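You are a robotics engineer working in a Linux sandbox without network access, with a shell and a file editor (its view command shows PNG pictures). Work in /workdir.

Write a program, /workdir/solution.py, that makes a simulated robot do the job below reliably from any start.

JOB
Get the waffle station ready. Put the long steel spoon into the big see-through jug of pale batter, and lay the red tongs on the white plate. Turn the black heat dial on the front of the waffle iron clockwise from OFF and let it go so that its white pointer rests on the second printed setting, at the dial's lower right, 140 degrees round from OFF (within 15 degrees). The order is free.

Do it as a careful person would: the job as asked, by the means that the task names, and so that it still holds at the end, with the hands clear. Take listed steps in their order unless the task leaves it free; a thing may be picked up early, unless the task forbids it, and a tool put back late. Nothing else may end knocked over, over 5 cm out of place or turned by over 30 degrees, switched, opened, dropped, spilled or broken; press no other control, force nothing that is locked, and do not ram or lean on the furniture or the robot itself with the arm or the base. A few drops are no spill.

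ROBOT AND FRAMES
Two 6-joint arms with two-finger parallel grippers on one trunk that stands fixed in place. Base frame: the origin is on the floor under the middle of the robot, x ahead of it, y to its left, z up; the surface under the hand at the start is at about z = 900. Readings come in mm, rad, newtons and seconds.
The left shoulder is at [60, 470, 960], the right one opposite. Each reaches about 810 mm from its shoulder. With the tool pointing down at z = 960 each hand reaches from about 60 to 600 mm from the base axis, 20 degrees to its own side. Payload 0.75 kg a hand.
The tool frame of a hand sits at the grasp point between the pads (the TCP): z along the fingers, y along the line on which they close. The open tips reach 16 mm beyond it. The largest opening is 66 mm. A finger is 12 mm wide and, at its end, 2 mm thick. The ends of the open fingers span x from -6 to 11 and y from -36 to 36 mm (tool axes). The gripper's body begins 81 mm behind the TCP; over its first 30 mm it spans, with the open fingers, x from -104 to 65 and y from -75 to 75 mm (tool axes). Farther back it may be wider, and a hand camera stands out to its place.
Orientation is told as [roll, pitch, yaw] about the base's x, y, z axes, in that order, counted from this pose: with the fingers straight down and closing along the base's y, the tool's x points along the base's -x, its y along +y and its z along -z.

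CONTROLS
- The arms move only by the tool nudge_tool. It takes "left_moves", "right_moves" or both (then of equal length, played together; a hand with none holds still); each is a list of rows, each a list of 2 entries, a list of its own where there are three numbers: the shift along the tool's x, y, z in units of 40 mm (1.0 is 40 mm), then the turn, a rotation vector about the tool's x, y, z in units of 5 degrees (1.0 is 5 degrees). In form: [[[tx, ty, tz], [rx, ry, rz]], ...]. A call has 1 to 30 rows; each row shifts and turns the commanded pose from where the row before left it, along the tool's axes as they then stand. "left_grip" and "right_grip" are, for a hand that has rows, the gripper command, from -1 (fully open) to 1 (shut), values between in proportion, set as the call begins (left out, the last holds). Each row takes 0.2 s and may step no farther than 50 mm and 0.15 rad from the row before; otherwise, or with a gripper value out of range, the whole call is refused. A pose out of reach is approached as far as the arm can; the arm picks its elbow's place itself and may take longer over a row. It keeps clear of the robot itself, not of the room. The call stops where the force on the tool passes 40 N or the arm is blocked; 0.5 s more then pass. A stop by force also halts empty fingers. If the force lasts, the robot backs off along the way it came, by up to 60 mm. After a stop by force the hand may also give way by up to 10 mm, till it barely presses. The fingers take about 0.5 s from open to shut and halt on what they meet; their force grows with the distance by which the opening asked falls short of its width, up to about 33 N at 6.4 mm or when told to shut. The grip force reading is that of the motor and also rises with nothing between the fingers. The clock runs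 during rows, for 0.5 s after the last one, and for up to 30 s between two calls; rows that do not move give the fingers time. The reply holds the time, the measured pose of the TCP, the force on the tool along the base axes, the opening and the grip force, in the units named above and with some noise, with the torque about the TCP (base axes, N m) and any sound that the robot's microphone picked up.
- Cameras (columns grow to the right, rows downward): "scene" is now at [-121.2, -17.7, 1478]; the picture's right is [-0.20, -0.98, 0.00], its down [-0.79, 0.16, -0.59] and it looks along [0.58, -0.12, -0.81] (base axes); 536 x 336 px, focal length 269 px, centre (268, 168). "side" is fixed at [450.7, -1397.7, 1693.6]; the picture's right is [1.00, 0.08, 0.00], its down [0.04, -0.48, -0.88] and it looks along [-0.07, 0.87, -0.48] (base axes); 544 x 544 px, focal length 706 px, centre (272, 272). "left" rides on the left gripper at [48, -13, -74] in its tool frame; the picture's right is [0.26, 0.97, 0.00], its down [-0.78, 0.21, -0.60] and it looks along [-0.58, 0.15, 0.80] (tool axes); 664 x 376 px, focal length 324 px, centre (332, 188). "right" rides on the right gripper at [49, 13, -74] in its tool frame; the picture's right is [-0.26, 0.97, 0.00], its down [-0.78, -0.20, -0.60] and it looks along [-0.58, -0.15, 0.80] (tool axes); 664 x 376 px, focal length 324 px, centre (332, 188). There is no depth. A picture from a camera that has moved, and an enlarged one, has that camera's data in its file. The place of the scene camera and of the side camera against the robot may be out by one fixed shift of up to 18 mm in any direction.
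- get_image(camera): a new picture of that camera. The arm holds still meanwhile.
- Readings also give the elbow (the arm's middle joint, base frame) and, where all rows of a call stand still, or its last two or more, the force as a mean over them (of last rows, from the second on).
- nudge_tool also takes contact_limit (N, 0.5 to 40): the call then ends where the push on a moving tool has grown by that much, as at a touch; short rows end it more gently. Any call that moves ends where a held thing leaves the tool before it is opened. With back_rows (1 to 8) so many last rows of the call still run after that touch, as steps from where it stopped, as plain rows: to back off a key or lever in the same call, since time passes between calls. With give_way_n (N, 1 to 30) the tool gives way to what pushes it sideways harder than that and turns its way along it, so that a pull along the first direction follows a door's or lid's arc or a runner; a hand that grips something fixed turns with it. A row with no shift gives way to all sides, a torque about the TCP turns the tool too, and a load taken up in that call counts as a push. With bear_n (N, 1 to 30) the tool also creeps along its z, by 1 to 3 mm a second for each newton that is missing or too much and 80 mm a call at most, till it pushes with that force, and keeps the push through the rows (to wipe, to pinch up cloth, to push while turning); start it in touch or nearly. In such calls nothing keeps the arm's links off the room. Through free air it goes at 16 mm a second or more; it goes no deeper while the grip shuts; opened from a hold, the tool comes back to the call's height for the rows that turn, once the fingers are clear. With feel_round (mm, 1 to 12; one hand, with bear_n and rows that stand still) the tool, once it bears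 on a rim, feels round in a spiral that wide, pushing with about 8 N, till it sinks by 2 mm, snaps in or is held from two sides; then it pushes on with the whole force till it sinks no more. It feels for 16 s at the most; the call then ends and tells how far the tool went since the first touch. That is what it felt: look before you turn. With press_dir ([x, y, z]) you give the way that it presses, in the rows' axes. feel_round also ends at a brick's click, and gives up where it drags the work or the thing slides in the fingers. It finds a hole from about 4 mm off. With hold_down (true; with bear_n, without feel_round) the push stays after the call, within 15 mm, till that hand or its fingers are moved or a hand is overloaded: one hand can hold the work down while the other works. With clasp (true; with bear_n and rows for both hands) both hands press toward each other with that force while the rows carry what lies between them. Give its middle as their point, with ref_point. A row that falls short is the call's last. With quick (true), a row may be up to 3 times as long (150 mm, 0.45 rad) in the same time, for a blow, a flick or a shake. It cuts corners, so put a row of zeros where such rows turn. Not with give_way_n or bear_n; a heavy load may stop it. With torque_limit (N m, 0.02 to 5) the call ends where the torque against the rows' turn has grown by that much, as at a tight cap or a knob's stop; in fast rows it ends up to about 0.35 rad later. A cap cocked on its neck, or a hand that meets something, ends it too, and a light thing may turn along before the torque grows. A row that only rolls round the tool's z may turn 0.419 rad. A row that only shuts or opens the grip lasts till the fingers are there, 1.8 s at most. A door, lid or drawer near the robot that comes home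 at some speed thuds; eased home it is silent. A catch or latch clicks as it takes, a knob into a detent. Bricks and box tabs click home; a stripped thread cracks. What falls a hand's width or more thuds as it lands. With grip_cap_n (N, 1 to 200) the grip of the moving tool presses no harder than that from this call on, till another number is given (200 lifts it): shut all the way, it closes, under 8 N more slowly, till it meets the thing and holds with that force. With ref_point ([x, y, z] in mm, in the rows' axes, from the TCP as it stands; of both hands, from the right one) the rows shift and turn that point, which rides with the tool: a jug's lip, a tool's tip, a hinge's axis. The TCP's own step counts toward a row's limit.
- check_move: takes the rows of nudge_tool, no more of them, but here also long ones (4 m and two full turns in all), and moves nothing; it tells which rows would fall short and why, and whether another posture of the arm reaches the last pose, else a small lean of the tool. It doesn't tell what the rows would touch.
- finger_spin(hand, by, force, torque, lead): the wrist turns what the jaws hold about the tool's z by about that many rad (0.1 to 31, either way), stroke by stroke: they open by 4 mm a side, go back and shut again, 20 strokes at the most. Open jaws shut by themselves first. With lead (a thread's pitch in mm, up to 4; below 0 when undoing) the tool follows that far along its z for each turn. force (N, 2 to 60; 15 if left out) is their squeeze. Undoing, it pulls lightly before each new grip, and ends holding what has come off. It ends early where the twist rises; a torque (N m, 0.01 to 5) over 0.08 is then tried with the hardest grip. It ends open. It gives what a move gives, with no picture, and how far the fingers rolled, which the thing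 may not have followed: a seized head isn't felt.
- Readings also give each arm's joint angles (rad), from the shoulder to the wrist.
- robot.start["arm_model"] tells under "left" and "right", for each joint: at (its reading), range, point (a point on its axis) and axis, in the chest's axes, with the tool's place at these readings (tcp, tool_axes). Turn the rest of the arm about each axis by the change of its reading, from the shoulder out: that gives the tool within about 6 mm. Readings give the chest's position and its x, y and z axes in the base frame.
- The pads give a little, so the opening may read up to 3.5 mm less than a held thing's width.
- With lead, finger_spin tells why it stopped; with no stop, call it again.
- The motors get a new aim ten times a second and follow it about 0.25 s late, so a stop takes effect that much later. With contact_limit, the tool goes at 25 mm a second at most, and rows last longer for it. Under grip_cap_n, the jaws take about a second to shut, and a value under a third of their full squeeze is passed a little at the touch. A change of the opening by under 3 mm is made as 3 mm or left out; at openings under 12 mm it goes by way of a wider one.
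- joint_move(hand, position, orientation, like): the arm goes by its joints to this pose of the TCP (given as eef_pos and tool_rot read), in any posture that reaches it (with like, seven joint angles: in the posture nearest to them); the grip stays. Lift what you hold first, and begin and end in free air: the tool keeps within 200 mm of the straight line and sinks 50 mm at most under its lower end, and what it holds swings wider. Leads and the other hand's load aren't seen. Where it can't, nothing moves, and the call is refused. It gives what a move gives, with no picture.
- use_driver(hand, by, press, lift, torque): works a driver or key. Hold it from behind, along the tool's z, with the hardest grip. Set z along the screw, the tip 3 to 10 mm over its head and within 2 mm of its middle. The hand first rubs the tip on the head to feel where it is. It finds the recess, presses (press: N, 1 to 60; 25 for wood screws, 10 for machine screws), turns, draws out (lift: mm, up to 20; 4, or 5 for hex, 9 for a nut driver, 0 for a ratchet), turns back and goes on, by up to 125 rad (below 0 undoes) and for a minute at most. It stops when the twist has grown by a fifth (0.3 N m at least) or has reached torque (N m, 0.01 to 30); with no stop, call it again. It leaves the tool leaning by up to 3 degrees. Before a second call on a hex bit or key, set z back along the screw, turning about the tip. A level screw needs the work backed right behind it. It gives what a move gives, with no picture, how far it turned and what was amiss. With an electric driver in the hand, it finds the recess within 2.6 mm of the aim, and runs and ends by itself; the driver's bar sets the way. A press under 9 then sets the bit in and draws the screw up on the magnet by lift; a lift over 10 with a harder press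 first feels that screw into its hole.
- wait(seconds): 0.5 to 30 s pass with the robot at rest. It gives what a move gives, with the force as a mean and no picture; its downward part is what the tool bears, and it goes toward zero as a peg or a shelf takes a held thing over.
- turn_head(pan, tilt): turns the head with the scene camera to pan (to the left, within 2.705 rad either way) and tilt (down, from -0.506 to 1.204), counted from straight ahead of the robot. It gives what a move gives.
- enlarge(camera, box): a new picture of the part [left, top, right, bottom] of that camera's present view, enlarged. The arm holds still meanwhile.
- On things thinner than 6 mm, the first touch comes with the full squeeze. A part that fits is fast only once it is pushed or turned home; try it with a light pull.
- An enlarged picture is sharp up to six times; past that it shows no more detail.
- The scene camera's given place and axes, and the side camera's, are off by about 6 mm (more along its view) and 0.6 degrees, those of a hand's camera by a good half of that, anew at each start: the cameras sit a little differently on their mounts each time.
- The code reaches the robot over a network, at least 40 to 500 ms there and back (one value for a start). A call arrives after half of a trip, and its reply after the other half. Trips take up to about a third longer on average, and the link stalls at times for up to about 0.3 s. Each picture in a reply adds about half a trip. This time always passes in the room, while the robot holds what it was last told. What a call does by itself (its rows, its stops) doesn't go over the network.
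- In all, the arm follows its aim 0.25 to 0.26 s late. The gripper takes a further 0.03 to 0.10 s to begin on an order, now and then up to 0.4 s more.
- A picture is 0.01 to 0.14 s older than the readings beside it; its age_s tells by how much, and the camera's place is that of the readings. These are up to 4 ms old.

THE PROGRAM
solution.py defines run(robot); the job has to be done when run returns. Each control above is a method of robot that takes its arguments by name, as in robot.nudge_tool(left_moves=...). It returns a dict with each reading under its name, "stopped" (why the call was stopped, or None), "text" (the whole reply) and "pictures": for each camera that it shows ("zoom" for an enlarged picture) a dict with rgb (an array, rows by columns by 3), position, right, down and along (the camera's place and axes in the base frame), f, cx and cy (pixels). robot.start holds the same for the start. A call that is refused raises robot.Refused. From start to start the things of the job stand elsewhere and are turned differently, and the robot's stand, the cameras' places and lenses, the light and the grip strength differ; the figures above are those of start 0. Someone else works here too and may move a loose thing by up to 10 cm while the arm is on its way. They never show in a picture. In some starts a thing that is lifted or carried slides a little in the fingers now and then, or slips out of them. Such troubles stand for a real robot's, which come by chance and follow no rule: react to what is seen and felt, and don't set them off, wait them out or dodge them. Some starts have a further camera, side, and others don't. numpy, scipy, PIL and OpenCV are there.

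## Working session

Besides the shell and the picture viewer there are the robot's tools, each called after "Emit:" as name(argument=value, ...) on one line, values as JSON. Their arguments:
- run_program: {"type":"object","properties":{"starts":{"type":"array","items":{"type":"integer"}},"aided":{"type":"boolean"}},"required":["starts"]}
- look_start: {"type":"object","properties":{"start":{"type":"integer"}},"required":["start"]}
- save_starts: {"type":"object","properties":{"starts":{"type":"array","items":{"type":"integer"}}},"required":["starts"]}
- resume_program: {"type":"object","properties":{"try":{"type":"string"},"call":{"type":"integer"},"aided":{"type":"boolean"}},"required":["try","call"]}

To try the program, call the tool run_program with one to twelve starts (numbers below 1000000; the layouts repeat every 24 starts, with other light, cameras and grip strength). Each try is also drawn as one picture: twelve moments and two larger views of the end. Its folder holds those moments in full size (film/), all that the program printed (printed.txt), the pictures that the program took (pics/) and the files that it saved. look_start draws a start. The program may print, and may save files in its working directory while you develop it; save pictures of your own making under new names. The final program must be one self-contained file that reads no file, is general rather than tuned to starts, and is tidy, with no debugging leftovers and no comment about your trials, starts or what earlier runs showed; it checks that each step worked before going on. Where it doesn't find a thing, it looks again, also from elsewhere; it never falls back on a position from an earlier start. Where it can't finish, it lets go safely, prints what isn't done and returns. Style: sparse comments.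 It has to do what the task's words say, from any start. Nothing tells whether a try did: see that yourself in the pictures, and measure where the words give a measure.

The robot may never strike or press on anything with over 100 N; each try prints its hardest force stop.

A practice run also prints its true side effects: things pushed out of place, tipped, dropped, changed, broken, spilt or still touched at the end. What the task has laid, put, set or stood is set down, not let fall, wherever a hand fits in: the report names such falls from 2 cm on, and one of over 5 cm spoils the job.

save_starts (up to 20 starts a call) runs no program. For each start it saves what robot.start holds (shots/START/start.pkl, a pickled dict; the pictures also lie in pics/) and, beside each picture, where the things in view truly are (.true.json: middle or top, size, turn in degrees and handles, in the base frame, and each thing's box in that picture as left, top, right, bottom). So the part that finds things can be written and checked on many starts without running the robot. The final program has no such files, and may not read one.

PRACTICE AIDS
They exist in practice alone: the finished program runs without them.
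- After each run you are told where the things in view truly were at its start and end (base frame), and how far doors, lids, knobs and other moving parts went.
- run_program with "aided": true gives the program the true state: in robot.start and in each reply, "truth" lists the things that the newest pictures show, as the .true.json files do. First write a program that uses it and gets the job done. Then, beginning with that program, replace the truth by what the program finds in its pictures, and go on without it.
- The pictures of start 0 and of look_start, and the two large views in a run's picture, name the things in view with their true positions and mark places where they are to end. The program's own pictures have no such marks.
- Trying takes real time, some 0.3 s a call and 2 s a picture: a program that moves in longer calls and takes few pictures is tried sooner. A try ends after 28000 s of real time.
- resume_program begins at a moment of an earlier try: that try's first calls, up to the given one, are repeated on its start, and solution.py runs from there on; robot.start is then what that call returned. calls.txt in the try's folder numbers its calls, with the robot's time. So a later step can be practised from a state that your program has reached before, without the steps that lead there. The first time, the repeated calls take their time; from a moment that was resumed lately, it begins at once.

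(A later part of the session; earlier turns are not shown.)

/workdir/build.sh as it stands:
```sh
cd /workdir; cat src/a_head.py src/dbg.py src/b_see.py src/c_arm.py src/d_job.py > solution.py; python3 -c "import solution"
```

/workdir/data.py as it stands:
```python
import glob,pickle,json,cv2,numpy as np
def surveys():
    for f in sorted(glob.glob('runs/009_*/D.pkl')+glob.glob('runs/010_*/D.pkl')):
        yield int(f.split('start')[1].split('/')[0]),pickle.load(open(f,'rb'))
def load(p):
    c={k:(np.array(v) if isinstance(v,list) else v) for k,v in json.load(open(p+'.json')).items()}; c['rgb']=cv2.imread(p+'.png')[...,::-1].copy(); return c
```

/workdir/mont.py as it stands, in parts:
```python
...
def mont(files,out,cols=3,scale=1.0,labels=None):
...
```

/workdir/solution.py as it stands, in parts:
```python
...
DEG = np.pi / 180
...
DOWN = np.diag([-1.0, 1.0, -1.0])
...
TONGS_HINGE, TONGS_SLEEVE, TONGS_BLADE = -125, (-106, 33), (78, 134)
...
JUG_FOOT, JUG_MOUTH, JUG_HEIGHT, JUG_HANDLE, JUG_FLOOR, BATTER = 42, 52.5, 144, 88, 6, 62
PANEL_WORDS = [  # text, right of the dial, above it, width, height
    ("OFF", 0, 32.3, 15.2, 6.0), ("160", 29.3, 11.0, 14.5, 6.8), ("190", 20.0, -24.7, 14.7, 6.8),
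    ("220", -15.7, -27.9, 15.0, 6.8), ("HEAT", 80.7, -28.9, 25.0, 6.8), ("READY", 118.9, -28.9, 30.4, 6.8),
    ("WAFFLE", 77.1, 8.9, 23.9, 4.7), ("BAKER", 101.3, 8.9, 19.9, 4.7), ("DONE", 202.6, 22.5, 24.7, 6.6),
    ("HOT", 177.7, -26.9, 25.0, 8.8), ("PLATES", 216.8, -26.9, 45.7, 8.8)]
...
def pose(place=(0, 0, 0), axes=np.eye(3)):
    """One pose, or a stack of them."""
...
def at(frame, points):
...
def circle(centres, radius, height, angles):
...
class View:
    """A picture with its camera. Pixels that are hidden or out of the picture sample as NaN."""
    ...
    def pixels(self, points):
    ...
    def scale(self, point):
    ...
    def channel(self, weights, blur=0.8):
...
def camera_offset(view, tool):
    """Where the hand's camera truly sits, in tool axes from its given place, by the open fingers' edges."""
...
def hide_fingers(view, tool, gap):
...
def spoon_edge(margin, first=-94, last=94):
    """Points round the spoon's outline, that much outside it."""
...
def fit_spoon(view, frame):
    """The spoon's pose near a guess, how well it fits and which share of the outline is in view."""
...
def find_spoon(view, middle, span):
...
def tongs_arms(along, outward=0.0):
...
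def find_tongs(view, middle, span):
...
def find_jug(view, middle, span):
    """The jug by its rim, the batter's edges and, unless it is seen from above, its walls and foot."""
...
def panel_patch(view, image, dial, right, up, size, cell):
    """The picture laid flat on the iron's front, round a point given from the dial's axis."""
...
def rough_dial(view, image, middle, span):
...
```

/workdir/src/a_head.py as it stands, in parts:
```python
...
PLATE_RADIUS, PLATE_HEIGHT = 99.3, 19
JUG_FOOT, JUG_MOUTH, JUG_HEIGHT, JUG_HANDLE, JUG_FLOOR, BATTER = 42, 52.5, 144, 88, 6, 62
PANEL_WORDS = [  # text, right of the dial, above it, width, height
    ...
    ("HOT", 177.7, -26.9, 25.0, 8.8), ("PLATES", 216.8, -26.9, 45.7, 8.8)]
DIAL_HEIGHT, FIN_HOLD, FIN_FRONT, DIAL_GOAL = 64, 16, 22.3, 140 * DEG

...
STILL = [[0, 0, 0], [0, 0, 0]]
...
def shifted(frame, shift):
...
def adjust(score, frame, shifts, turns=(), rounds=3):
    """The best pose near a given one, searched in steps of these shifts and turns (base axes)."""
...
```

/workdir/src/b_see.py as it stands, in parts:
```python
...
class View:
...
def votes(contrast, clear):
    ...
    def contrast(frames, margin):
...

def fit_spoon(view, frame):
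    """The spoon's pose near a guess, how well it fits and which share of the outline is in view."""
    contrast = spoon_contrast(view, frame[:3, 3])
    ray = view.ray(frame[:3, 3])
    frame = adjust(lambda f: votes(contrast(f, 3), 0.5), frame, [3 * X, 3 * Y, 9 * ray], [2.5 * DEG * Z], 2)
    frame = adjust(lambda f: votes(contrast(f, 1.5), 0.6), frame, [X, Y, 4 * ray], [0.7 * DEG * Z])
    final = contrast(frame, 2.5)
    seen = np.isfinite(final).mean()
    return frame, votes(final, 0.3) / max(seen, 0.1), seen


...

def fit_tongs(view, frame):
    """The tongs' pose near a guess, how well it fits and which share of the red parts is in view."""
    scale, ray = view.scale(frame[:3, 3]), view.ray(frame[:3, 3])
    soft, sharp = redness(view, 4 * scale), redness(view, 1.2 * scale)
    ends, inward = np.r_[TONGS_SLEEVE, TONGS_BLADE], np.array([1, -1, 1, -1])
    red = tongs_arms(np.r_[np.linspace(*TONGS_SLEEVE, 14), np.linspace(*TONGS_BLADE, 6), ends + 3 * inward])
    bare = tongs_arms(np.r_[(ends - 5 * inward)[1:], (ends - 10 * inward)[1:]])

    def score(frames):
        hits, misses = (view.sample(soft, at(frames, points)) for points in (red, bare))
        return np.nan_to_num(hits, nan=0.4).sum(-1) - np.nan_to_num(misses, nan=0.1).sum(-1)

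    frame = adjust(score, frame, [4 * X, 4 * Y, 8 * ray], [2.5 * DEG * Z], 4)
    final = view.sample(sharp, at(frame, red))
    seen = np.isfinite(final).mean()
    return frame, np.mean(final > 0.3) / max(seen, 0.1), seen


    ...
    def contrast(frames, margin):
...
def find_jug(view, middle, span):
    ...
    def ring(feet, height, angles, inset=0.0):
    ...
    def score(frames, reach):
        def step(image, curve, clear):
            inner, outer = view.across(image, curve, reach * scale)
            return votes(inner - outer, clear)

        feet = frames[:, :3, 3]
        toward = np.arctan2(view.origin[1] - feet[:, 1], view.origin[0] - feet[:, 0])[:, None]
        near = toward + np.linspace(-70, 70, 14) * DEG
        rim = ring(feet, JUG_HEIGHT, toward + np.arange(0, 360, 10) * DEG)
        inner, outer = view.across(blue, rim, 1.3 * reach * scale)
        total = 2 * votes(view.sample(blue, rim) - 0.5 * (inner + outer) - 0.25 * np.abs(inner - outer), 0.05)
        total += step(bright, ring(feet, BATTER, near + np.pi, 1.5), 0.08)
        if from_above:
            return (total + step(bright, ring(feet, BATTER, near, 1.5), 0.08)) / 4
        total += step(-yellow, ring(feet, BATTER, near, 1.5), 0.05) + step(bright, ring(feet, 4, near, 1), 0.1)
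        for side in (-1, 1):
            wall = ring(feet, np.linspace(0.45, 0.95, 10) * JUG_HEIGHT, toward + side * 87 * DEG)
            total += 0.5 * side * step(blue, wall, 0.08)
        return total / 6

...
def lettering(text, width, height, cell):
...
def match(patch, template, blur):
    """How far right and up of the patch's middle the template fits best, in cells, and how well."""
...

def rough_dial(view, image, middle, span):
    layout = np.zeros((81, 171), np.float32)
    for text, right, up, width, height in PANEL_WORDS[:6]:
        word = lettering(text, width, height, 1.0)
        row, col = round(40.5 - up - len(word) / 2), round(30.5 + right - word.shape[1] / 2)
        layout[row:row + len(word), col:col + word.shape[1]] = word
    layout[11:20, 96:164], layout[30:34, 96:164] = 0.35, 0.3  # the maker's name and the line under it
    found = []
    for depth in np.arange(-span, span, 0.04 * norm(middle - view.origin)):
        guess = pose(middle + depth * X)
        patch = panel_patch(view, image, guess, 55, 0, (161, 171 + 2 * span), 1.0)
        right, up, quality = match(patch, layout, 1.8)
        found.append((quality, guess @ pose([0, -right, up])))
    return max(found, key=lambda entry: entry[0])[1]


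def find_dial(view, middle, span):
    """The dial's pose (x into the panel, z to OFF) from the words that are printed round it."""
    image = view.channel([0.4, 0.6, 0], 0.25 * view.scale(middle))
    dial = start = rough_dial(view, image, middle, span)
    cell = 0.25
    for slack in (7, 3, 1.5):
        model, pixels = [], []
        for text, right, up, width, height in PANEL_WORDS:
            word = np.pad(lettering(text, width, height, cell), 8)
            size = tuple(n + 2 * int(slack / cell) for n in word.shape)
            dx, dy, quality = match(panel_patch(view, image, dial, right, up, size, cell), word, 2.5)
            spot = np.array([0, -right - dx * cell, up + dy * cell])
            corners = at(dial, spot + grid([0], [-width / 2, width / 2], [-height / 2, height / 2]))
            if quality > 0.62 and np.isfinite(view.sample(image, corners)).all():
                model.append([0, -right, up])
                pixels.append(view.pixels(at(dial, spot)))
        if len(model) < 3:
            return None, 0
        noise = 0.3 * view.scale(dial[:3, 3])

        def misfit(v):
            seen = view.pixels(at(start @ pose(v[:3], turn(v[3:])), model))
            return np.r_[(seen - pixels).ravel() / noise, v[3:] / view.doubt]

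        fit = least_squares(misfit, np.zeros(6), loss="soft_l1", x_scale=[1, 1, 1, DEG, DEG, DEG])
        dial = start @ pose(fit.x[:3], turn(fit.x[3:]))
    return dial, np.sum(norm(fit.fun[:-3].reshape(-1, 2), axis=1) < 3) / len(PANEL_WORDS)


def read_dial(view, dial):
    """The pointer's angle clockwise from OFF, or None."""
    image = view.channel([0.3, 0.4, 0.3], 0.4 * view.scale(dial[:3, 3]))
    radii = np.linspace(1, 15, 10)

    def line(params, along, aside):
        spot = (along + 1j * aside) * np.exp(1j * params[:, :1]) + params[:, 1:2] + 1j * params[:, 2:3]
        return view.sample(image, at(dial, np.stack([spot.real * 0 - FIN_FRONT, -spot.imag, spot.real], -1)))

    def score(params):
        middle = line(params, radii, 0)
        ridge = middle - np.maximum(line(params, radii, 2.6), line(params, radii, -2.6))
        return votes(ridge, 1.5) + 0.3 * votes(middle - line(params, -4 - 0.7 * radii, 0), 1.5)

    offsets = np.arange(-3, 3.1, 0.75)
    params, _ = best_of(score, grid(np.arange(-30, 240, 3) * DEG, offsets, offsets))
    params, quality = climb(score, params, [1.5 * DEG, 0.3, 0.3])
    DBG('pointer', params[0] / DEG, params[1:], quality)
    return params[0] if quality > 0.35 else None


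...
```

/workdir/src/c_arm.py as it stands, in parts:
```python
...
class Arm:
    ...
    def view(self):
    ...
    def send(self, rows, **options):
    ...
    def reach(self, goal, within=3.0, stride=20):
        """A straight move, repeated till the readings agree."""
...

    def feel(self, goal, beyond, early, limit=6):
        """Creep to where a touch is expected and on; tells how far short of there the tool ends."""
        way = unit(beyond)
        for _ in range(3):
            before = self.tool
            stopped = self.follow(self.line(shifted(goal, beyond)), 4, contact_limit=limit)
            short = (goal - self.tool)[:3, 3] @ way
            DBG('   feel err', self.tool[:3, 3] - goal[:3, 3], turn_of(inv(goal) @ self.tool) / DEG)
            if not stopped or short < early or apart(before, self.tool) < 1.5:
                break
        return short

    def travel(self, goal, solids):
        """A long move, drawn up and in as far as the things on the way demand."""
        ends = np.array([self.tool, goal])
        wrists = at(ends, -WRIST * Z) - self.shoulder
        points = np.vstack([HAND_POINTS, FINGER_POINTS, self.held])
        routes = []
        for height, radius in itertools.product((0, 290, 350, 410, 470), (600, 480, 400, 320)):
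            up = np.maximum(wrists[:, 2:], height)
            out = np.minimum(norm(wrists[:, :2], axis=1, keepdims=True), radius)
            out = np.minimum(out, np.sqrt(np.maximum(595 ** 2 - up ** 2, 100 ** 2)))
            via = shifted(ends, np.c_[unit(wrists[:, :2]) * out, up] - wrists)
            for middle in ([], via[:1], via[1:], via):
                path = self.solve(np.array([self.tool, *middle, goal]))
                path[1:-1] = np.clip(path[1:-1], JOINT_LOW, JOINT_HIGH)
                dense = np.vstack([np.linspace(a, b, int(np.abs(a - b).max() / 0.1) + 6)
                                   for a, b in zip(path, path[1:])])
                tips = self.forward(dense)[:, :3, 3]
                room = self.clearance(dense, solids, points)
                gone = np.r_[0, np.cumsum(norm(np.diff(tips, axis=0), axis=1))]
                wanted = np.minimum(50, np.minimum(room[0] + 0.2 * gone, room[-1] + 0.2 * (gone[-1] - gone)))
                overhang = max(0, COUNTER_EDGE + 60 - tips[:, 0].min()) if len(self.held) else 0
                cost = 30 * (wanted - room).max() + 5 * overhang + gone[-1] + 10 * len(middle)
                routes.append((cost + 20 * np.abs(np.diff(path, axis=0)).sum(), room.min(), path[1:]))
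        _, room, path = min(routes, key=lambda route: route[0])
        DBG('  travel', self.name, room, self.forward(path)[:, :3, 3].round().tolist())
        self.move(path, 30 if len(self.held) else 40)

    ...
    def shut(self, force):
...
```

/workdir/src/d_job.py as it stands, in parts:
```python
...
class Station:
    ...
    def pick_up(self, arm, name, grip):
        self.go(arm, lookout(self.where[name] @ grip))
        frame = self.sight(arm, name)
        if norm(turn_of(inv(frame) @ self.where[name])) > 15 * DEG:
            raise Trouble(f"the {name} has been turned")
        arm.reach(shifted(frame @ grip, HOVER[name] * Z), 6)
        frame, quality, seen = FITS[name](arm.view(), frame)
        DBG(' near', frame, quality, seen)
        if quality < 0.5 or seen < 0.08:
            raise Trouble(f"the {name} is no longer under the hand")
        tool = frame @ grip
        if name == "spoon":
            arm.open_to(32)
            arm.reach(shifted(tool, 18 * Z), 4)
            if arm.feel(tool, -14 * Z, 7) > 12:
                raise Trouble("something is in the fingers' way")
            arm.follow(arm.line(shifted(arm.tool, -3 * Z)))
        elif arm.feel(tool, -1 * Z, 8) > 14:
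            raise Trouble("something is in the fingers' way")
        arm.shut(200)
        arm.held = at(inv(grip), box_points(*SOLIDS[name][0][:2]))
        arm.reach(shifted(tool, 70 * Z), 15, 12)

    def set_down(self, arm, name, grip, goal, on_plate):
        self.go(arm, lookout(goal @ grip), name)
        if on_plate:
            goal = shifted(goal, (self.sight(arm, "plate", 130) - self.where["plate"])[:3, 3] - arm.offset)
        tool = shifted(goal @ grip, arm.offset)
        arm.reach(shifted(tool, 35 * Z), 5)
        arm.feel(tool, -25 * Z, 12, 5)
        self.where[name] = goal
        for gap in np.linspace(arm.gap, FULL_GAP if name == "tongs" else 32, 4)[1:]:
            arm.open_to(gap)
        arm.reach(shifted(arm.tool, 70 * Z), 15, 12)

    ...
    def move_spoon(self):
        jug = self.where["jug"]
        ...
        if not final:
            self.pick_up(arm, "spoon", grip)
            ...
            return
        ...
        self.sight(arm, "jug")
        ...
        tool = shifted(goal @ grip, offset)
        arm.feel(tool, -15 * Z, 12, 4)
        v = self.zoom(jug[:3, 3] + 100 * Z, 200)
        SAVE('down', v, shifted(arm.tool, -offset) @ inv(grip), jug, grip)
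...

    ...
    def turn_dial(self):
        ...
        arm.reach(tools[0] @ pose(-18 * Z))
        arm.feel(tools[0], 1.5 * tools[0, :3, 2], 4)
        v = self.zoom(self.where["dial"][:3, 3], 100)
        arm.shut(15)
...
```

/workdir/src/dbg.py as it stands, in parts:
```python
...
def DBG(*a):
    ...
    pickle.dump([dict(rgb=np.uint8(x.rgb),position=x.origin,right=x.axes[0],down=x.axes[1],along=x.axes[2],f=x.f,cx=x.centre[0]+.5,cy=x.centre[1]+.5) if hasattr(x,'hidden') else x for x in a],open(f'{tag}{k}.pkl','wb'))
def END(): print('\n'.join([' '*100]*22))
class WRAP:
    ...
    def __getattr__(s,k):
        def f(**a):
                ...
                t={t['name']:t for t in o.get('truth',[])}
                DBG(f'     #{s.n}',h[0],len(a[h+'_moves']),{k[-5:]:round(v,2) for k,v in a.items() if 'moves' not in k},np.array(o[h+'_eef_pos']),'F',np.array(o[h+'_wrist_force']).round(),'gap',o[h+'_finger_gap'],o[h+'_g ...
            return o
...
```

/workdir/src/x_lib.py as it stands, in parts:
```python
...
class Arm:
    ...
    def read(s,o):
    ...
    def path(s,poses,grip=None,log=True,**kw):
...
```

```bash
cd /workdir && d=$(ls -d runs/* | tail -1); echo $d; grep -v '^ *$' $d/printed.txt | cut -c1-190
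```

```text
runs/012_start13
camera left [0.4 3.3 1.6] 0.96
camera right [-2.5  0.1  8.2] 0.94
  travel left 241.75 [[240.0, 560.0, 1170.0]]
     #1 l 3 {} [ 239.9  559.2 1172.3] F [ 9.  3. 10.] gap 65.90 0.00  0.00
  travel right 242.19 [[240.0, -560.0, 1170.0]]
     #2 r 3 {} [ 240.  -559.4 1173.2] F [ 9. -4.  9.] gap 65.90 0.00  0.00
 spot dial [533.6  37.2 964. ] 1.00 [537.1  37.2 961. ][ 0.1 -0.5 -0.3]
pointer -0.38 [1.6 0.5] 1.15
 spot plate [ 332.8 -312.3  900. ] 0.99 [ 328.7 -309.6  905.2][0. 0. 0.]
 spot jug [536.8 307.  900. ] 0.66 [524.4 301.1 907.7][0. 0. 0.]
 spot tongs [334.3 -43.9 900. ] 0.92 [319.6 -43.  917.6][ 0.   0.  24.3]
 spot spoon [321.4 212.8 900. ] 0.97 [311.4 208.2 913.3][ 0.   0.  45.6]
 plan tongs right 0 0.94 1.00 [ 332.7 -312.4  914. ][  0.   0. -60.]
  travel right 84.00 [[207.0, -186.0, 1110.0], [263.0, -76.0, 1030.0]]
     #15 r 17 {} [ 260.4  -76.1 1032.2] F [ -8. -13.  -6.] gap 65.90 0.00  0.00
 sight tongs 0.89 [328.4 -49.2 910.1][ 0.   0.  28.6] [-4.8 -4.8 10.1]
     #17 r 4 {} [316.8 -55.4 974.7] F [ -8. -13.  -2.] gap 65.90 0.00  0.00
   reach err [ 3.4  1.9 -3.4] [ 0.  -0.3  0. ]
 near [333.1 -52.4 907.3][ 0.   0.  28.6] 0.91 0.73
     #19 r 16 {'limit': 6} [318.7 -54.  973.8] F [ -9. -15.  -6.] gap 65.90 0.10 stopped in row 4 (right hand): the force on the tool changed by as muc 0.00
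   feel err [ 0.5  6.5 46.5] [-0.2 -0.5  0. ]
     #20 r 13 {'limit': 6} [319.2 -54.  973.9] F [ -8. -14.  -6.] gap 65.90 0.10 stopped in row 4 (right hand): the force on the tool changed by as muc 0.00
   feel err [ 1.   6.5 46.6] [-0.3 -0.5  0. ]
TROUBLE something is in the fingers' way
  travel right 17.72 [[230.0, -197.0, 1050.0], [240.0, -560.0, 1170.0]]
     #21 r 19 {} [ 235.5 -558.  1179.9] F [ 2.  1. -9.] gap 65.90 0.10  0.00
 spot dial [533.5  37.  964. ] 1.00 [536.8  37.2 961.3][ 0.1 -0.5 -0.2]
pointer -0.38 [1.2 0.4] 1.15
 spot plate [ 332.7 -312.4  900. ] 0.99 [ 329.3 -310.1  904.4][0. 0. 0.]
 spot jug [534.5 305.8 900. ] 0.66 [524.5 301.2 907.6][0. 0. 0.]
 spot tongs [333.1 -44.4 900. ] 0.92 [316.5 -42.6 921.6][ 0.   0.  24.3]
 spot spoon [321.2 213.1 900. ] 0.97 [311.9 208.5 912.8][ 0.   0.  45.6]
 stroke -0.12 left -25 34 [ -0.4 140. ]
  travel left 50.58 [[379.0, 162.0, 1102.0], [454.0, 66.0, 1015.0]]
     #27 l 21 {} [ 451.2   64.1 1010.5] F [-6. 10.  0.] gap 65.90 0.00  0.00
 sight dial 0 None None
TROUBLE the dial is not where it was seen
  travel left 53.64 [[377.0, 160.0, 1101.0], [240.0, 560.0, 1170.0]]
     #29 l 22 {} [ 241.   557.3 1175. ] F [ 1. -1. -9.] gap 65.90 0.00  0.00
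 spot dial [533.5  37.  964. ] 1.00 [537.1  37.2 961. ][ 0.2 -0.5 -0.1]
pointer -0.38 [1.7 0.3] 1.15
 spot plate [ 332.7 -312.5  900. ] 0.99 [ 328.6 -309.6  905.2][0. 0. 0.]
 spot jug [534.5 306.  900. ] 0.66 [525.2 301.6 907. ][0. 0. 0.]
 spot tongs [333.1 -44.3 900. ] 0.92 [316.5 -42.5 921.6][ 0.   0.  24.3]
 spot spoon [321.3 213.1 900. ] 0.97 [311.3 208.2 914.3][ 0.   0.  45.5]
 plan spoon left 1 0.93 0.99 [556.5 298.  992. ][-95.8  16.9 131.8]
  travel left 108.30 [[521.0, 311.0, 1201.0], [532.0, 307.0, 1180.0]]
     #35 l 26 {} [ 529.1  305.6 1184.5] F [2. 2. 7.] gap 65.90 0.00  0.00
 sight jug 0.39 [544.9 301.  894. ][0. 0. 0.] [10.4 -5.  -6. ]
  travel left 113.71 [[521.0, 308.0, 1263.0], [280.0, 262.0, 1203.0], [315.0, 191.0, 1042.0]]
     #37 l 30 {} [ 364.6  245.4 1188.6] F [ 3. -2.  2.] gap 65.90 0.10  0.00
     #38 l 19 {} [ 311.8  190.6 1040.3] F [ 2. -2.  6.] gap 65.90 0.00  0.00
 sight spoon 0.88 [340.9 201.8 903.4][ 0.   0.  44.5] [ 18.9 -11.6   3.4]
     #40 l 6 {} [304.9 168.3 948.2] F [ 2. -2.  6.] gap 65.90 0.00  0.00
   reach err [-2.3 -0.4 -4.9] [ 0.1 -0.3  0.3]
 near [334.6 195.6 894.4][ 0.   0.  44.4] 0.88 0.64
     #42 l 2 {'_grip': 0.03} [304.9 168.5 947.2] F [ 1. -3.  6.] gap 32.10 0.00  0.00
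     #43 l 2 {} [299.1 163.7 923.1] F [ 2. -3.  6.] gap 32.10 0.10  0.00
   reach err [-1.7  1.1 -3.1] [0.1 0.  0.2]
     #44 l 9 {'limit': 6} [299.2 163.  919.7] F [-4.  7. -2.] gap 32.40 0.50 stopped in row 4 (left hand): the force on the tool changed by as much 0.00
   feel err [-1.6  0.4 11.5] [-0.   0.3  0.5]
     #45 l 7 {'limit': 6} [299.2 163.1 919.6] F [-0. -2.  2.] gap 31.60 0.00 stopped in row 3 (left hand): the force on the tool changed by as much 0.00
   feel err [-1.6  0.5 11.4] [0.  0.2 0.3]
     #46 l 1 {} [299.1 163.1 919.6] F [-1. -2.  5.] gap 31.60 0.10  0.00
     #47 l 6 {'cap_n': 200, '_grip': 1} [299.4 162.5 919.3] F [ 1. -2.  4.] gap 9.70 24.00  0.00
     #48 l 7 {} [300.8 162.2 980.9] F [-1.  1. -9.] gap 9.70 23.70  0.00
   reach err [-0.  -0.4  2.7] [-0.3 -0.2  0.4]
  travel left 34.00 [[263.0, 250.0, 1202.0], [520.0, 309.0, 1261.0], [542.0, 302.0, 1214.0]]
     #49 l 30 {} [ 518.7  309.2 1265.3] F [ 2. -2.  8.] gap 9.70 24.40  0.00
     #50 l 2 {} [ 539.1  302.8 1219.2] F [ 1. -3.  7.] gap 9.70 23.40  0.00
     #51 l 1 {} [ 543.7  302.8 1212.4] F [-0.  1.  6.] gap 9.70 23.70  0.00
   reach err [ 1.5  0.8 -1.8] [-0.2  0.1 -0.1]
     #53 l 30 {'limit': 4} [ 544.9  302.1 1203.5] F [-12.   4. -12.] gap 9.70 24.20 stopped in row 4 (left hand): the force on the tool changed by as much 0.00
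   feel err [-23.5   9.6 168.3] [ -0.4 -16.8   0.2]
     #54 l 30 {'limit': 4} [ 543.2  301.  1205. ] F [-13.   3. -12.] gap 9.70 23.80 stopped in row 2 (left hand): the force on the tool changed by as much 0.00
   feel err [-25.2   8.5 169.8] [  0.  -16.1   0.3]
     #55 l 30 {'limit': 4} [ 546.2  300.5 1200.7] F [ -9.   2. -10.] gap 9.70 23.90 stopped in row 5 (left hand): the force on the tool changed by as much 0.00
   feel err [-22.2   8.  165.5] [  0.  -15.5   0.2]
     #57 l 2 {'_grip': 0.27} [ 545.8  300.9 1205.8] F [-15.   4. -11.] gap 23.80 0.00  0.00 heard: thud
     #58 l 12 {} [ 504.6  315.  1292.2] F [  0.  -1. -10.] gap 23.80 0.00  0.00
   reach err [-3.2  0.3  7. ] [-0.1 -1.1  0. ]
  travel left 161.33 [[240.0, 560.0, 1170.0]]
     #59 l 12 {} [ 239.   560.9 1175.2] F [ 9.  4. 10.] gap 23.80 0.00  0.00
     #60 l 2 {'_grip': -1.0} [ 237.4  561.  1174.8] F [7. 3. 7.] gap 65.90 0.10  0.00
 spot dial [533.4  37.  964. ] 1.00 [536.9  37.2 961.2][ 0.2 -0.5 -0.2]
pointer -0.75 [1.6 0.5] 1.15
 spot plate [ 332.6 -312.4  900. ] 0.99 [ 328.7 -309.5  905.2][0. 0. 0.]
 spot jug [534.4 306.  900. ] 0.65 [525.5 301.5 907. ][0. 0. 0.]
 spot tongs [333.1 -44.2 900. ] 0.94 [318.8 -42.6 919.2][ 0.   0.  24.3]
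```

```bash
cd /workdir && d=runs/012_start13; ls $d/pics/*.png | tr '\n' ' ' | sed "s#$d/pics/##g"; python3 mont.py v/a.png 3 0.8 $d/pics/*_right.png $d/pics/*_left.png
```

```text
000_left.png 000_right.png 000_scene.png 000_side.png 004_scene.png 005_zoom.png 006_zoom.png 007_zoom.png 008_zoom.png 009_zoom.png 010_zoom.png 011_zoom.png 012_zoom.png 013_zoom.png 015_zoom.png 018_right.png 020_right.png 025_zoom.png 026_zoom.png 028_zoom.png 029_zoom.png 030_zoom.png 033_left.png 036_zoom.png 037_zoom.png 038_zoom.png 039_zoom.png 040_zoom.png 043_left.png 047_left.png 050_left.png 064_zoom.png 069_zoom.png 075_zoom.png 076_zoom.png 078_zoom.png 079_zoom.png 
```

View /workdir/v/a.png

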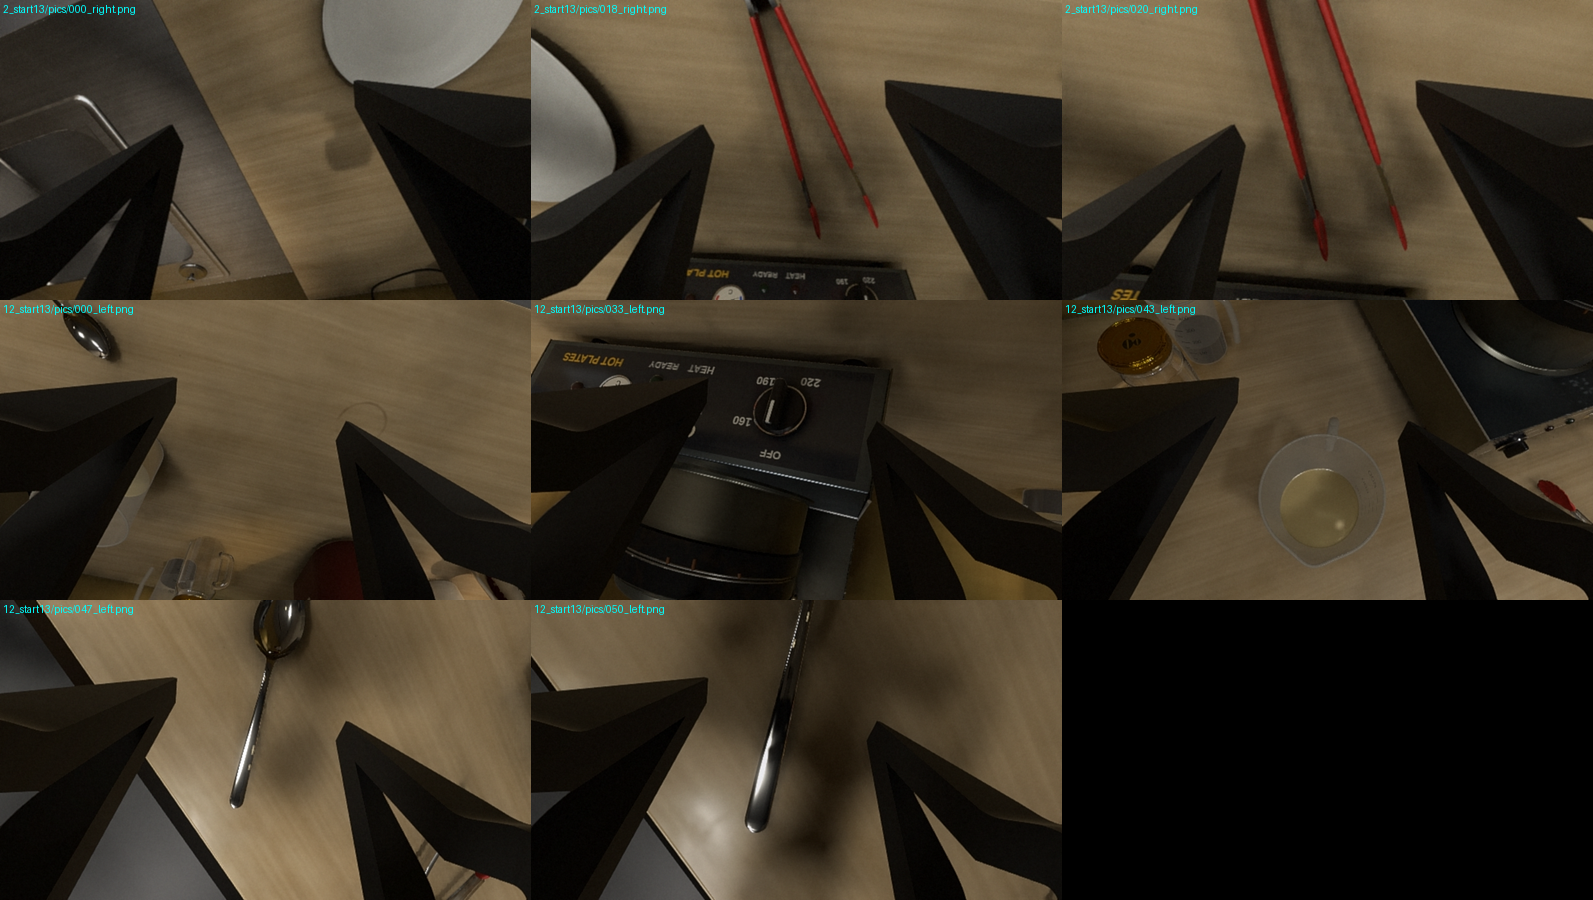

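```bash
cd /workdir && cat > dv.py <<'E'
import solution as S, pickle, glob, sys
from solution import *
from data import load
from mont import mont
_s=pickle.load(open('shots/0/start.pkl','rb'))
def campose(c): return pose(c['position'],np.array([c['right'],c['down'],c['along']]).T)
def handview(path,gap=66):
    h='left' if 'left' in path.split('/')[-1] else 'right'
    c0=load(path.rsplit('/',1)[0]+'/000_'+h); t0=pose(_s[h+'_eef_pos'],Rotation.from_euler('xyz',_s[h+'_tool_rot']).as_matrix()@DOWN)
    c=load(path); tool=campose(c)@inv(campose(c0))@t0
    v=View(c,4*DEG); v.origin+=tool[:3,:3]@camera_offset(View(c0),t0)[0]; hide_fingers(v,tool,gap); return v,tool
def draw(v,*sets,gain=1.5,k=1):
    im=cv2.resize(np.uint8(np.clip(v.rgb*gain,0,255)),None,fx=k,fy=k,interpolation=cv2.INTER_CUBIC); im[cv2.resize(np.uint8(v.hidden),None,fx=k,fy=k)>0,2]=90
    for P,c in zip(sets,[(0,255,0),(0,255,255),(255,0,255),(255,255,0)]*3):
        for p in (v.pixels(np.reshape(P,(-1,3)))+.5)*k-.5: cv2.circle(im,tuple(np.int32(np.clip(p,-99,9999)*16)),12,c,-1,cv2.LINE_AA,4)
    return im
def jugpts(F):
    a=np.linspace(0,6.28,30); return np.vstack([circle(F[None,:3,3],JUG_FOOT+(JUG_MOUTH-JUG_FOOT)*h/JUG_HEIGHT-i,h,a)[0] for h,i in ((JUG_HEIGHT,0),(BATTER,1.5))])
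def dialpts(F): return at(F,np.vstack([np.array([0,-ri,up])+np.array([[0,1,1],[0,1,-1],[0,-1,-1],[0,-1,1]])*[0,w/2,h/2] for t,ri,up,w,h in PANEL_WORDS]))
def tongspts(F): return at(F,tongs_arms(np.r_[np.linspace(*TONGS_SLEEVE,10),np.linspace(*TONGS_BLADE,4)]))
E
cat > t13.py <<'E'
from dv import *
d='runs/012_start13/pics/'
v,t=handview(d+'033_left'); m=np.array([533.5,37,964]); im=v.channel([0.4,0.6,0],0.25*v.scale(m))
F=rough_dial(v,im,m,50); print(F[:3,3]); ims=[draw(v,dialpts(F))]
ims.append(np.uint8(cv2.resize(panel_patch(v,im,pose(m+[10,0,0]),55,0,(161,271),1.0),None,fx=2.3,fy=2.3)[...,None]*[200,200,200]))
v,t=handview(d+'043_left'); F,q=find_jug(v,np.array([534.5,306,900]),60); print(F[:3,3],q); ims.append(draw(v,jugpts(F),k=2)[300:700,330:990])
v,t=handview(d+'018_right'); F,q=find_tongs(v,np.array([333,-44,900.]),60); print(F[:3,3],q); ims.append(draw(v,tongspts(F)))
v,t=handview(d+'047_left'); F,q=find_spoon(v,np.array([333,206,900.]),60); print(F[:3,3],q); ims.append(draw(v,at(F,spoon_edge(0))))
v,t=handview(d+'050_left'); G=fit_spoon(v,F)[0]; ims.append(draw(v,at(G,spoon_edge(0)),at(F,spoon_edge(0))))
mont(ims,'v/a.png',3,0.9)
E
python3 t13.py
```

```text
[571.6  87.  999. ]
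[545.7 301.8 894. ] 0.3925957
[327.8 -49.2 910.1] 0.8666666666666667
[340.4 202.8 903. ] 0.8784641833532424
```

View /workdir/v/a.png

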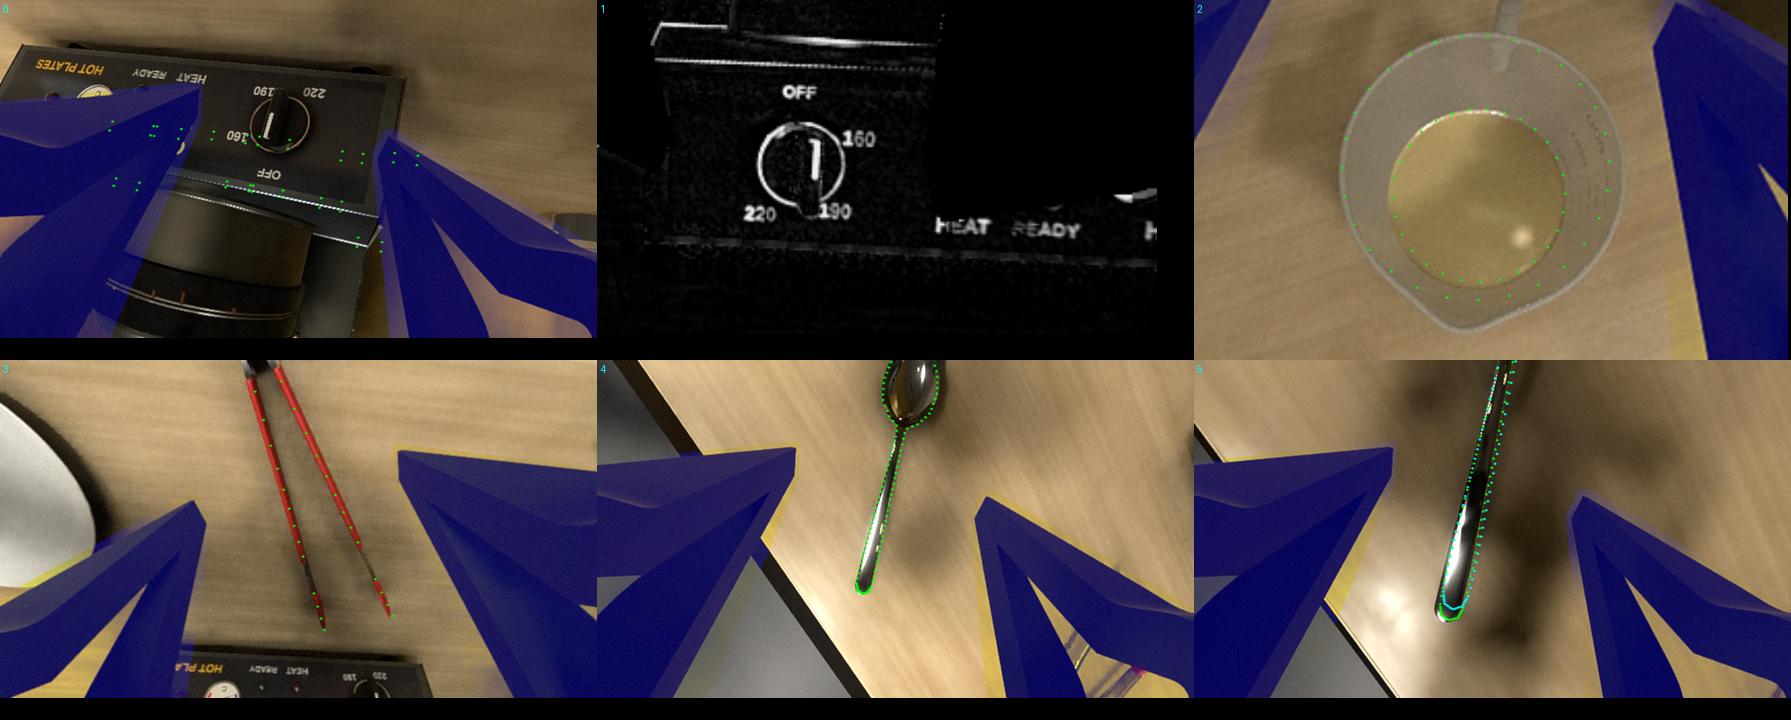

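```bash
cd /workdir && python3 - <<'E'
s=open('src/b_see.py').read()
a=s.index('def rough_dial'); b=s.index('    cell = 0.25\n')
s=s[:a]+'''def rough_dials(view, image, middle, span):
    """Where the dial with its settings fits best, and where that with the words beside it does."""
    layout = np.zeros((81, 181), np.float32)
    for text, right, up, width, height in PANEL_WORDS[:6]:
        word = lettering(text, width, height, 1.0)
        row, col = round(40.5 - up - len(word) / 2), round(40.5 + right - word.shape[1] / 2)
        layout[row:row + len(word), col:col + word.shape[1]] = word
    layout[11:20, 106:174], layout[30:34, 106:174] = 0.35, 0.3  # the maker's name and the line under it
    ray = view.ray(middle)
    cv2.circle(layout, np.rint(40 + SKIRT_FRONT * ray[1:] / ray[0]).astype(int).tolist(), SKIRT_RADIUS, 1.0)
    guesses = [pose(middle + depth * X) for depth in np.arange(-span, span, 0.04 * norm(middle - view.origin))]
    for template in (layout[:, :81], layout):
        width, found = template.shape[1], []
        for guess in guesses:
            patch = panel_patch(view, image, guess, (width - 81) / 2, 0, (161, width + 2 * span), 1.0)
            right, up, quality = match(patch - cv2.blur(patch, (61, 1)), template, 1.8)
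            found.append((quality, guess @ pose([0, -right, up])))
        yield max(found, key=lambda entry: entry[0])[1]


def fit_dial(view, image, start):
    dial = start
'''+s[b:]
s=s.replace("    dial = start\n    cell = 0.25\n","    dial, cell = start, 0.25\n")
s=s.replace('''def read_dial(''','''def find_dial(view, middle, span):
    """The dial's pose (x into the panel, z to OFF) from the words that are printed round it."""
    image = view.channel([0.4, 0.6, 0], 0.25 * view.scale(middle))
    return max((fit_dial(view, image, start) for start in rough_dials(view, image, middle, span)),
               key=lambda found: found[1])


def read_dial(''')
s=s.replace('''        total += step(bright, ring(feet, BATTER, near + np.pi, 1.5), 0.08)
        if from_above:
            return (total + step(bright, ring(feet, BATTER, near, 1.5), 0.08)) / 4
''','''        if from_above:
            return (0.5 * total - step(yellow, rim, 0.1) + step(yellow, ring(feet, BATTER, around, 1.5), 0.1)) / 3
        total += step(bright, ring(feet, BATTER, near + np.pi, 1.5), 0.08)
''').replace('''        near = toward + np.linspace(-70, 70, 14) * DEG
        rim = ring(feet, JUG_HEIGHT, toward + np.arange(0, 360, 10) * DEG)
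''','''        near, around = toward + np.linspace(-70, 70, 14) * DEG, toward + np.arange(0, 360, 10) * DEG
        rim = ring(feet, JUG_HEIGHT, around)
''')
s=s.replace('def fit_spoon(view, frame):','def fit_spoon(view, frame, depth=8.0):').replace("    ray = view.ray(frame[:3, 3])\n    frame = adjust(lambda f: votes(contrast(f, 3), 0.5), frame, [3 * X, 3 * Y, 9 * ray]","    ray = depth * view.ray(frame[:3, 3])\n    frame = adjust(lambda f: votes(contrast(f, 3), 0.5), frame, [3 * X, 3 * Y, ray]").replace("[X, Y, 4 * ray], [0.7","[X, Y, ray / 2], [0.7")
s=s.replace('def fit_tongs(view, frame):','def fit_tongs(view, frame, depth=8.0):').replace("[4 * X, 4 * Y, 8 * ray], [2.5","[4 * X, 4 * Y, depth * ray], [2.5")
open('src/b_see.py','w').write(s)
s=open('src/a_head.py').read()
s=s.replace("= 42, 52.5, 144, 88, 6, 62","= 42.5, 53.3, 144, 88, 6, 62").replace("DIAL_HEIGHT, FIN_HOLD, FIN_FRONT, DIAL_GOAL = 64, 16, 22.3, 140 * DEG","DIAL_HEIGHT, SKIRT_RADIUS, SKIRT_FRONT, FIN_HOLD, FIN_FRONT = 64, 20, 8, 16, 22.3\nDIAL_GOAL = 140 * DEG")
open('src/a_head.py','w').write(s)
s=open('src/c_arm.py').read()
a=s.index('    def feel('); b=s.index('    def travel(')
s=s[:a]+'''    def bear(self, way, force):
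        """Creep along a direction till the tool rests on something."""
        self.send([STILL] * 2, bear_n=force, press_dir=(way @ self.tool[:3, :3]).tolist())
        self.slack = np.zeros(6)

'''+s[b:]
open('src/c_arm.py','w').write(s)
s=open('src/d_job.py').read()
s=s.replace("FITS[name](arm.view(), frame)","FITS[name](arm.view(), frame, 0)")
a=s.index("            arm.reach(shifted(tool, 18 * Z), 4)"); b=s.index("        arm.shut(200)")
s=s[:a]+'''            arm.reach(shifted(tool, 10 * Z), 4)
            arm.bear(-Z, 2)
        else:
            arm.reach(shifted(tool, 8 * Z), 4, 10)
            arm.bear(-Z, 1)
        DBG('   touch', (arm.tool - tool)[:3, 3])
'''+s[b:]
s=s.replace('''        arm.reach(shifted(tool, 35 * Z), 5)
        arm.feel(tool, -25 * Z, 12, 5)
''','''        arm.reach(shifted(tool, 25 * Z), 5)
        arm.bear(-Z, 2)
        DBG('   touch', (arm.tool - tool)[:3, 3])
''').replace('''        arm.feel(tool, -15 * Z, 12, 4)
''','''        arm.reach(shifted(tool, 20 * Z), 5, 12)
        arm.bear(-Z, 1)
        DBG('   touch', (arm.tool - tool)[:3, 3])
''').replace('''        arm.feel(tools[0], 1.5 * tools[0, :3, 2], 4)
''','''        arm.reach(tools[0] @ pose(-4 * Z), 2.5, 8)
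        arm.bear(X, 1)
        DBG('   touch', (arm.tool - tools[0])[:3, 3])
''')
open('src/d_job.py','w').write(s)
s=open('src/dbg.py').read()
s=s.replace("DBG(f'     #{s.n}',h[0],","DBG(f'     #{s.n} t{o[\"time\"]}',h[0],").replace("' '*100]*22","'. '+' '*200]*14")
open('src/dbg.py','w').write(s)
E
bash build.sh; cat > t13.py <<'E'
from dv import *
d='runs/012_start13/pics/'
v,t=handview(d+'033_left'); DBG(*find_dial(v,np.array([533.5,37,964]),50))
v,t=handview(d+'043_left'); DBG(*find_jug(v,np.array([534.5,306,900]),60))
E
python3 t13.py; cat > log.sh <<'E'
cd /workdir; d=${1:-$(ls -d runs/* | tail -1)}; echo $d; grep -v '^[. ]*$' $d/printed.txt | grep -v -e ' spot' -e '^camera' | sed -e 's/  */ /g' -e 's/\[ /[/g' -e 's/ \]/]/g' | cut -c1-${2:-150}
E
```

```text
[541.2  22.  968.6][ 2.1 -3.  -1.4] 0.73
[540.7 300.6 903. ][0. 0. 0.] 0.66
```

Emit:
run_program(starts=[13], aided=true)

```text
start 13: the program crashed; ended at 50 s after 34 calls; force stops 0; side effects: waffle dial is still touched; picture: runs/013_start13/film.png
truly, at the start (base frame, mm): spoon middle [326.0, 206.0, 909.0], turned 46.0 degrees; batter jug middle [554.0, 292.0, 973.0], turned -28.0 degrees; tongs middle [335.0, -37.0, 915.0], turned 25.0 degrees; side plate middle [341.0, -320.0, 910.0], turned -67.0 degrees; waffle heat dial middle [532.0, 31.0, 964.0], turned to 0.0 degrees (shut 0.0, open 210.0); blender speed dial middle [650.0, 721.0, 1066.0], turned to 0.0 degrees (shut 0.0, open 120.0)
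truly, at the end (base frame, mm): spoon middle [326.0, 206.0, 909.0], turned 46.0 degrees; batter jug middle [554.0, 292.0, 973.0], turned -28.0 degrees; tongs middle [359.0, 21.0, 915.0], turned 7.0 degrees; side plate middle [341.0, -320.0, 910.0], turned -67.0 degrees; waffle heat dial middle [532.0, 31.0, 964.0], turned to 0.0 degrees (shut 0.0, open 210.0); top counter unit drawer middle [452.0, -99.0, 779.0], slid to 0.0 (shut 0.0, open 475.0); waffle iron lid middle [711.0, -68.0, 1127.0], turned to -0.0 degrees (shut 0.0, open 86.0); waffle iron middle [742.0, -68.0, 1040.0], turned -90.0 degrees; second counter unit drawer middle [452.0, -99.0, 635.0], slid to 0.0 (shut 0.0, open 475.0); steel dish middle [902.0, -48.0, 1200.0], turned -90.0 degrees
truly, parts that move: waffle heat dial turns from 0 (shut) to 210 (open) degrees: 0 at the start, 0 to 0 on the way, 0 at the end; blender speed dial turns from 0 (shut) to 120 (open) degrees: 0 at the start, 0 to 0 on the way, 0 at the end; top counter unit drawer slides from 0 (shut) to 475 (open) mm: 0 at the start, 0 to 0 on the way, 0 at the end; second counter unit drawer slides from 0 (shut) to 475 (open) mm: 0 at the start, 0 to 0 on the way, 0 at the end; waffle iron lid turns from 0 (shut) to 86 (open) degrees: -0 at the start, -0 to -0 on the way, -0 at the end
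. 0. 0.]
 spot jug [535.4 306.3 900. ] 0.78 [531.9 304.7 902.6][0. 0. 0.]
 spot tongs [333.7 -43.9 900. ] 0.88 [326.8  10.8 924.1][0.  0.  7.1]
 spot spoon [322.2 213.5 900. ] 0.96 [310.1 207.6 916.3][ 0.   0.  45.5]
 stroke -0.17 left 0 34 [  0.4 140. ]
  travel left 50.78 [[356.0, 194.0, 1102.0], [448.0, 37.0, 1015.0]]
     #26 t41.5 l 22 {} [ 444.4   35.2 1010.6] F [-9. 18. -5.] gap 65.90 0.00  0.00
 sight dial 0.55 [543.8  24.  973.8][ 1.7 -2.9 -1.2] [ 10.2 -13.    9.8]
     #28 t43.6 l 4 {} [489.5  19.2 999.8] F [ 1. -5.  6.] gap 65.90 0.20  0.00
   reach err [-3. -5.  2.] [ 1.   0.  -0.4]
     #29 t44.5 l 1 {} [493.   24.  996.9] F [-5.  8.  2.] gap 65.90 0.00  0.00
   reach err [ 0.5 -0.2 -0.9] [-0.   0.1  0. ]
 sight dial 0.36 [540.7  20.  973.7][ 1.7 -1.2 -1.8] [  7.1 -17.    9.7]
     #31 t46.4 l 2 {'_grip': 0.21} [493.6  24.4 996.6] F [-1.  4.  4.] gap 25.90 0.00  0.00
     #32 t47.5 l 1 {} [502.5  19.2 992. ] F [-10.  13.  -1.] gap 25.90 0.10  0.00
   reach err [ 0.6 -1.5  0.4] [ 0.5 -0.1  0. ]
     #33 t48.6 l 2 {} [513.9  20.4 983.5] F [-17.  20.  -1.] gap 26.20 0.60  0.00
   reach err [ 0.2 -0.1 -0.5] [ 0.6  0.  -0.1]
Traceback (most recent call last):
  File "solution.py", line 1023, in run
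    step()
    ~~~~^^
  File "solution.py", line 996, in turn_dial
    arm.bear(X, 1)
    ~~~~~~~~^^^^^^
  File "solution.py", line 671, in bear
    self.send([STILL] * 2, bear_n=force, press_dir=(way @ self.tool[:3, :3]).tolist())
    ~~~~~~~~~^^^^^^^^^^^^^^^^^^^^^^^^^^^^^^^^^^^^^^^^^^^^^^^^^^^^^^^^^^^^^^^^^^^^^^^^^
  File "solution.py", line 618, in send
    reply = self.robot.nudge_tool(**{self.name + "_moves": rows}, **options)
  File "solution.py", line 174, in f
    DBG(f'     #{s.n} t{o["time"]}',h[0],len(a[h+'_moves']),{k[-5:]:round(v,2) for k,v in a.items() if 'moves' not in k},np.array(o[h+'_eef_pos']),'F',np.array(o[h+'_wrist_force']).round(),'gap',o[h+'_finger_gap'],o[h+'_gripper_force'],str(o['stopped'] or '')[:70],t.get('waffle heat dial',{}).get('now',''),*[l[:150] for l in o['text'].split('\n') if not l.startswith(('left_','right_','chest','head','time','left joints','right joints','stopped'))])
                                                                    ~~~~~^^^^^
TypeError: type list doesn't define __round__ method
```

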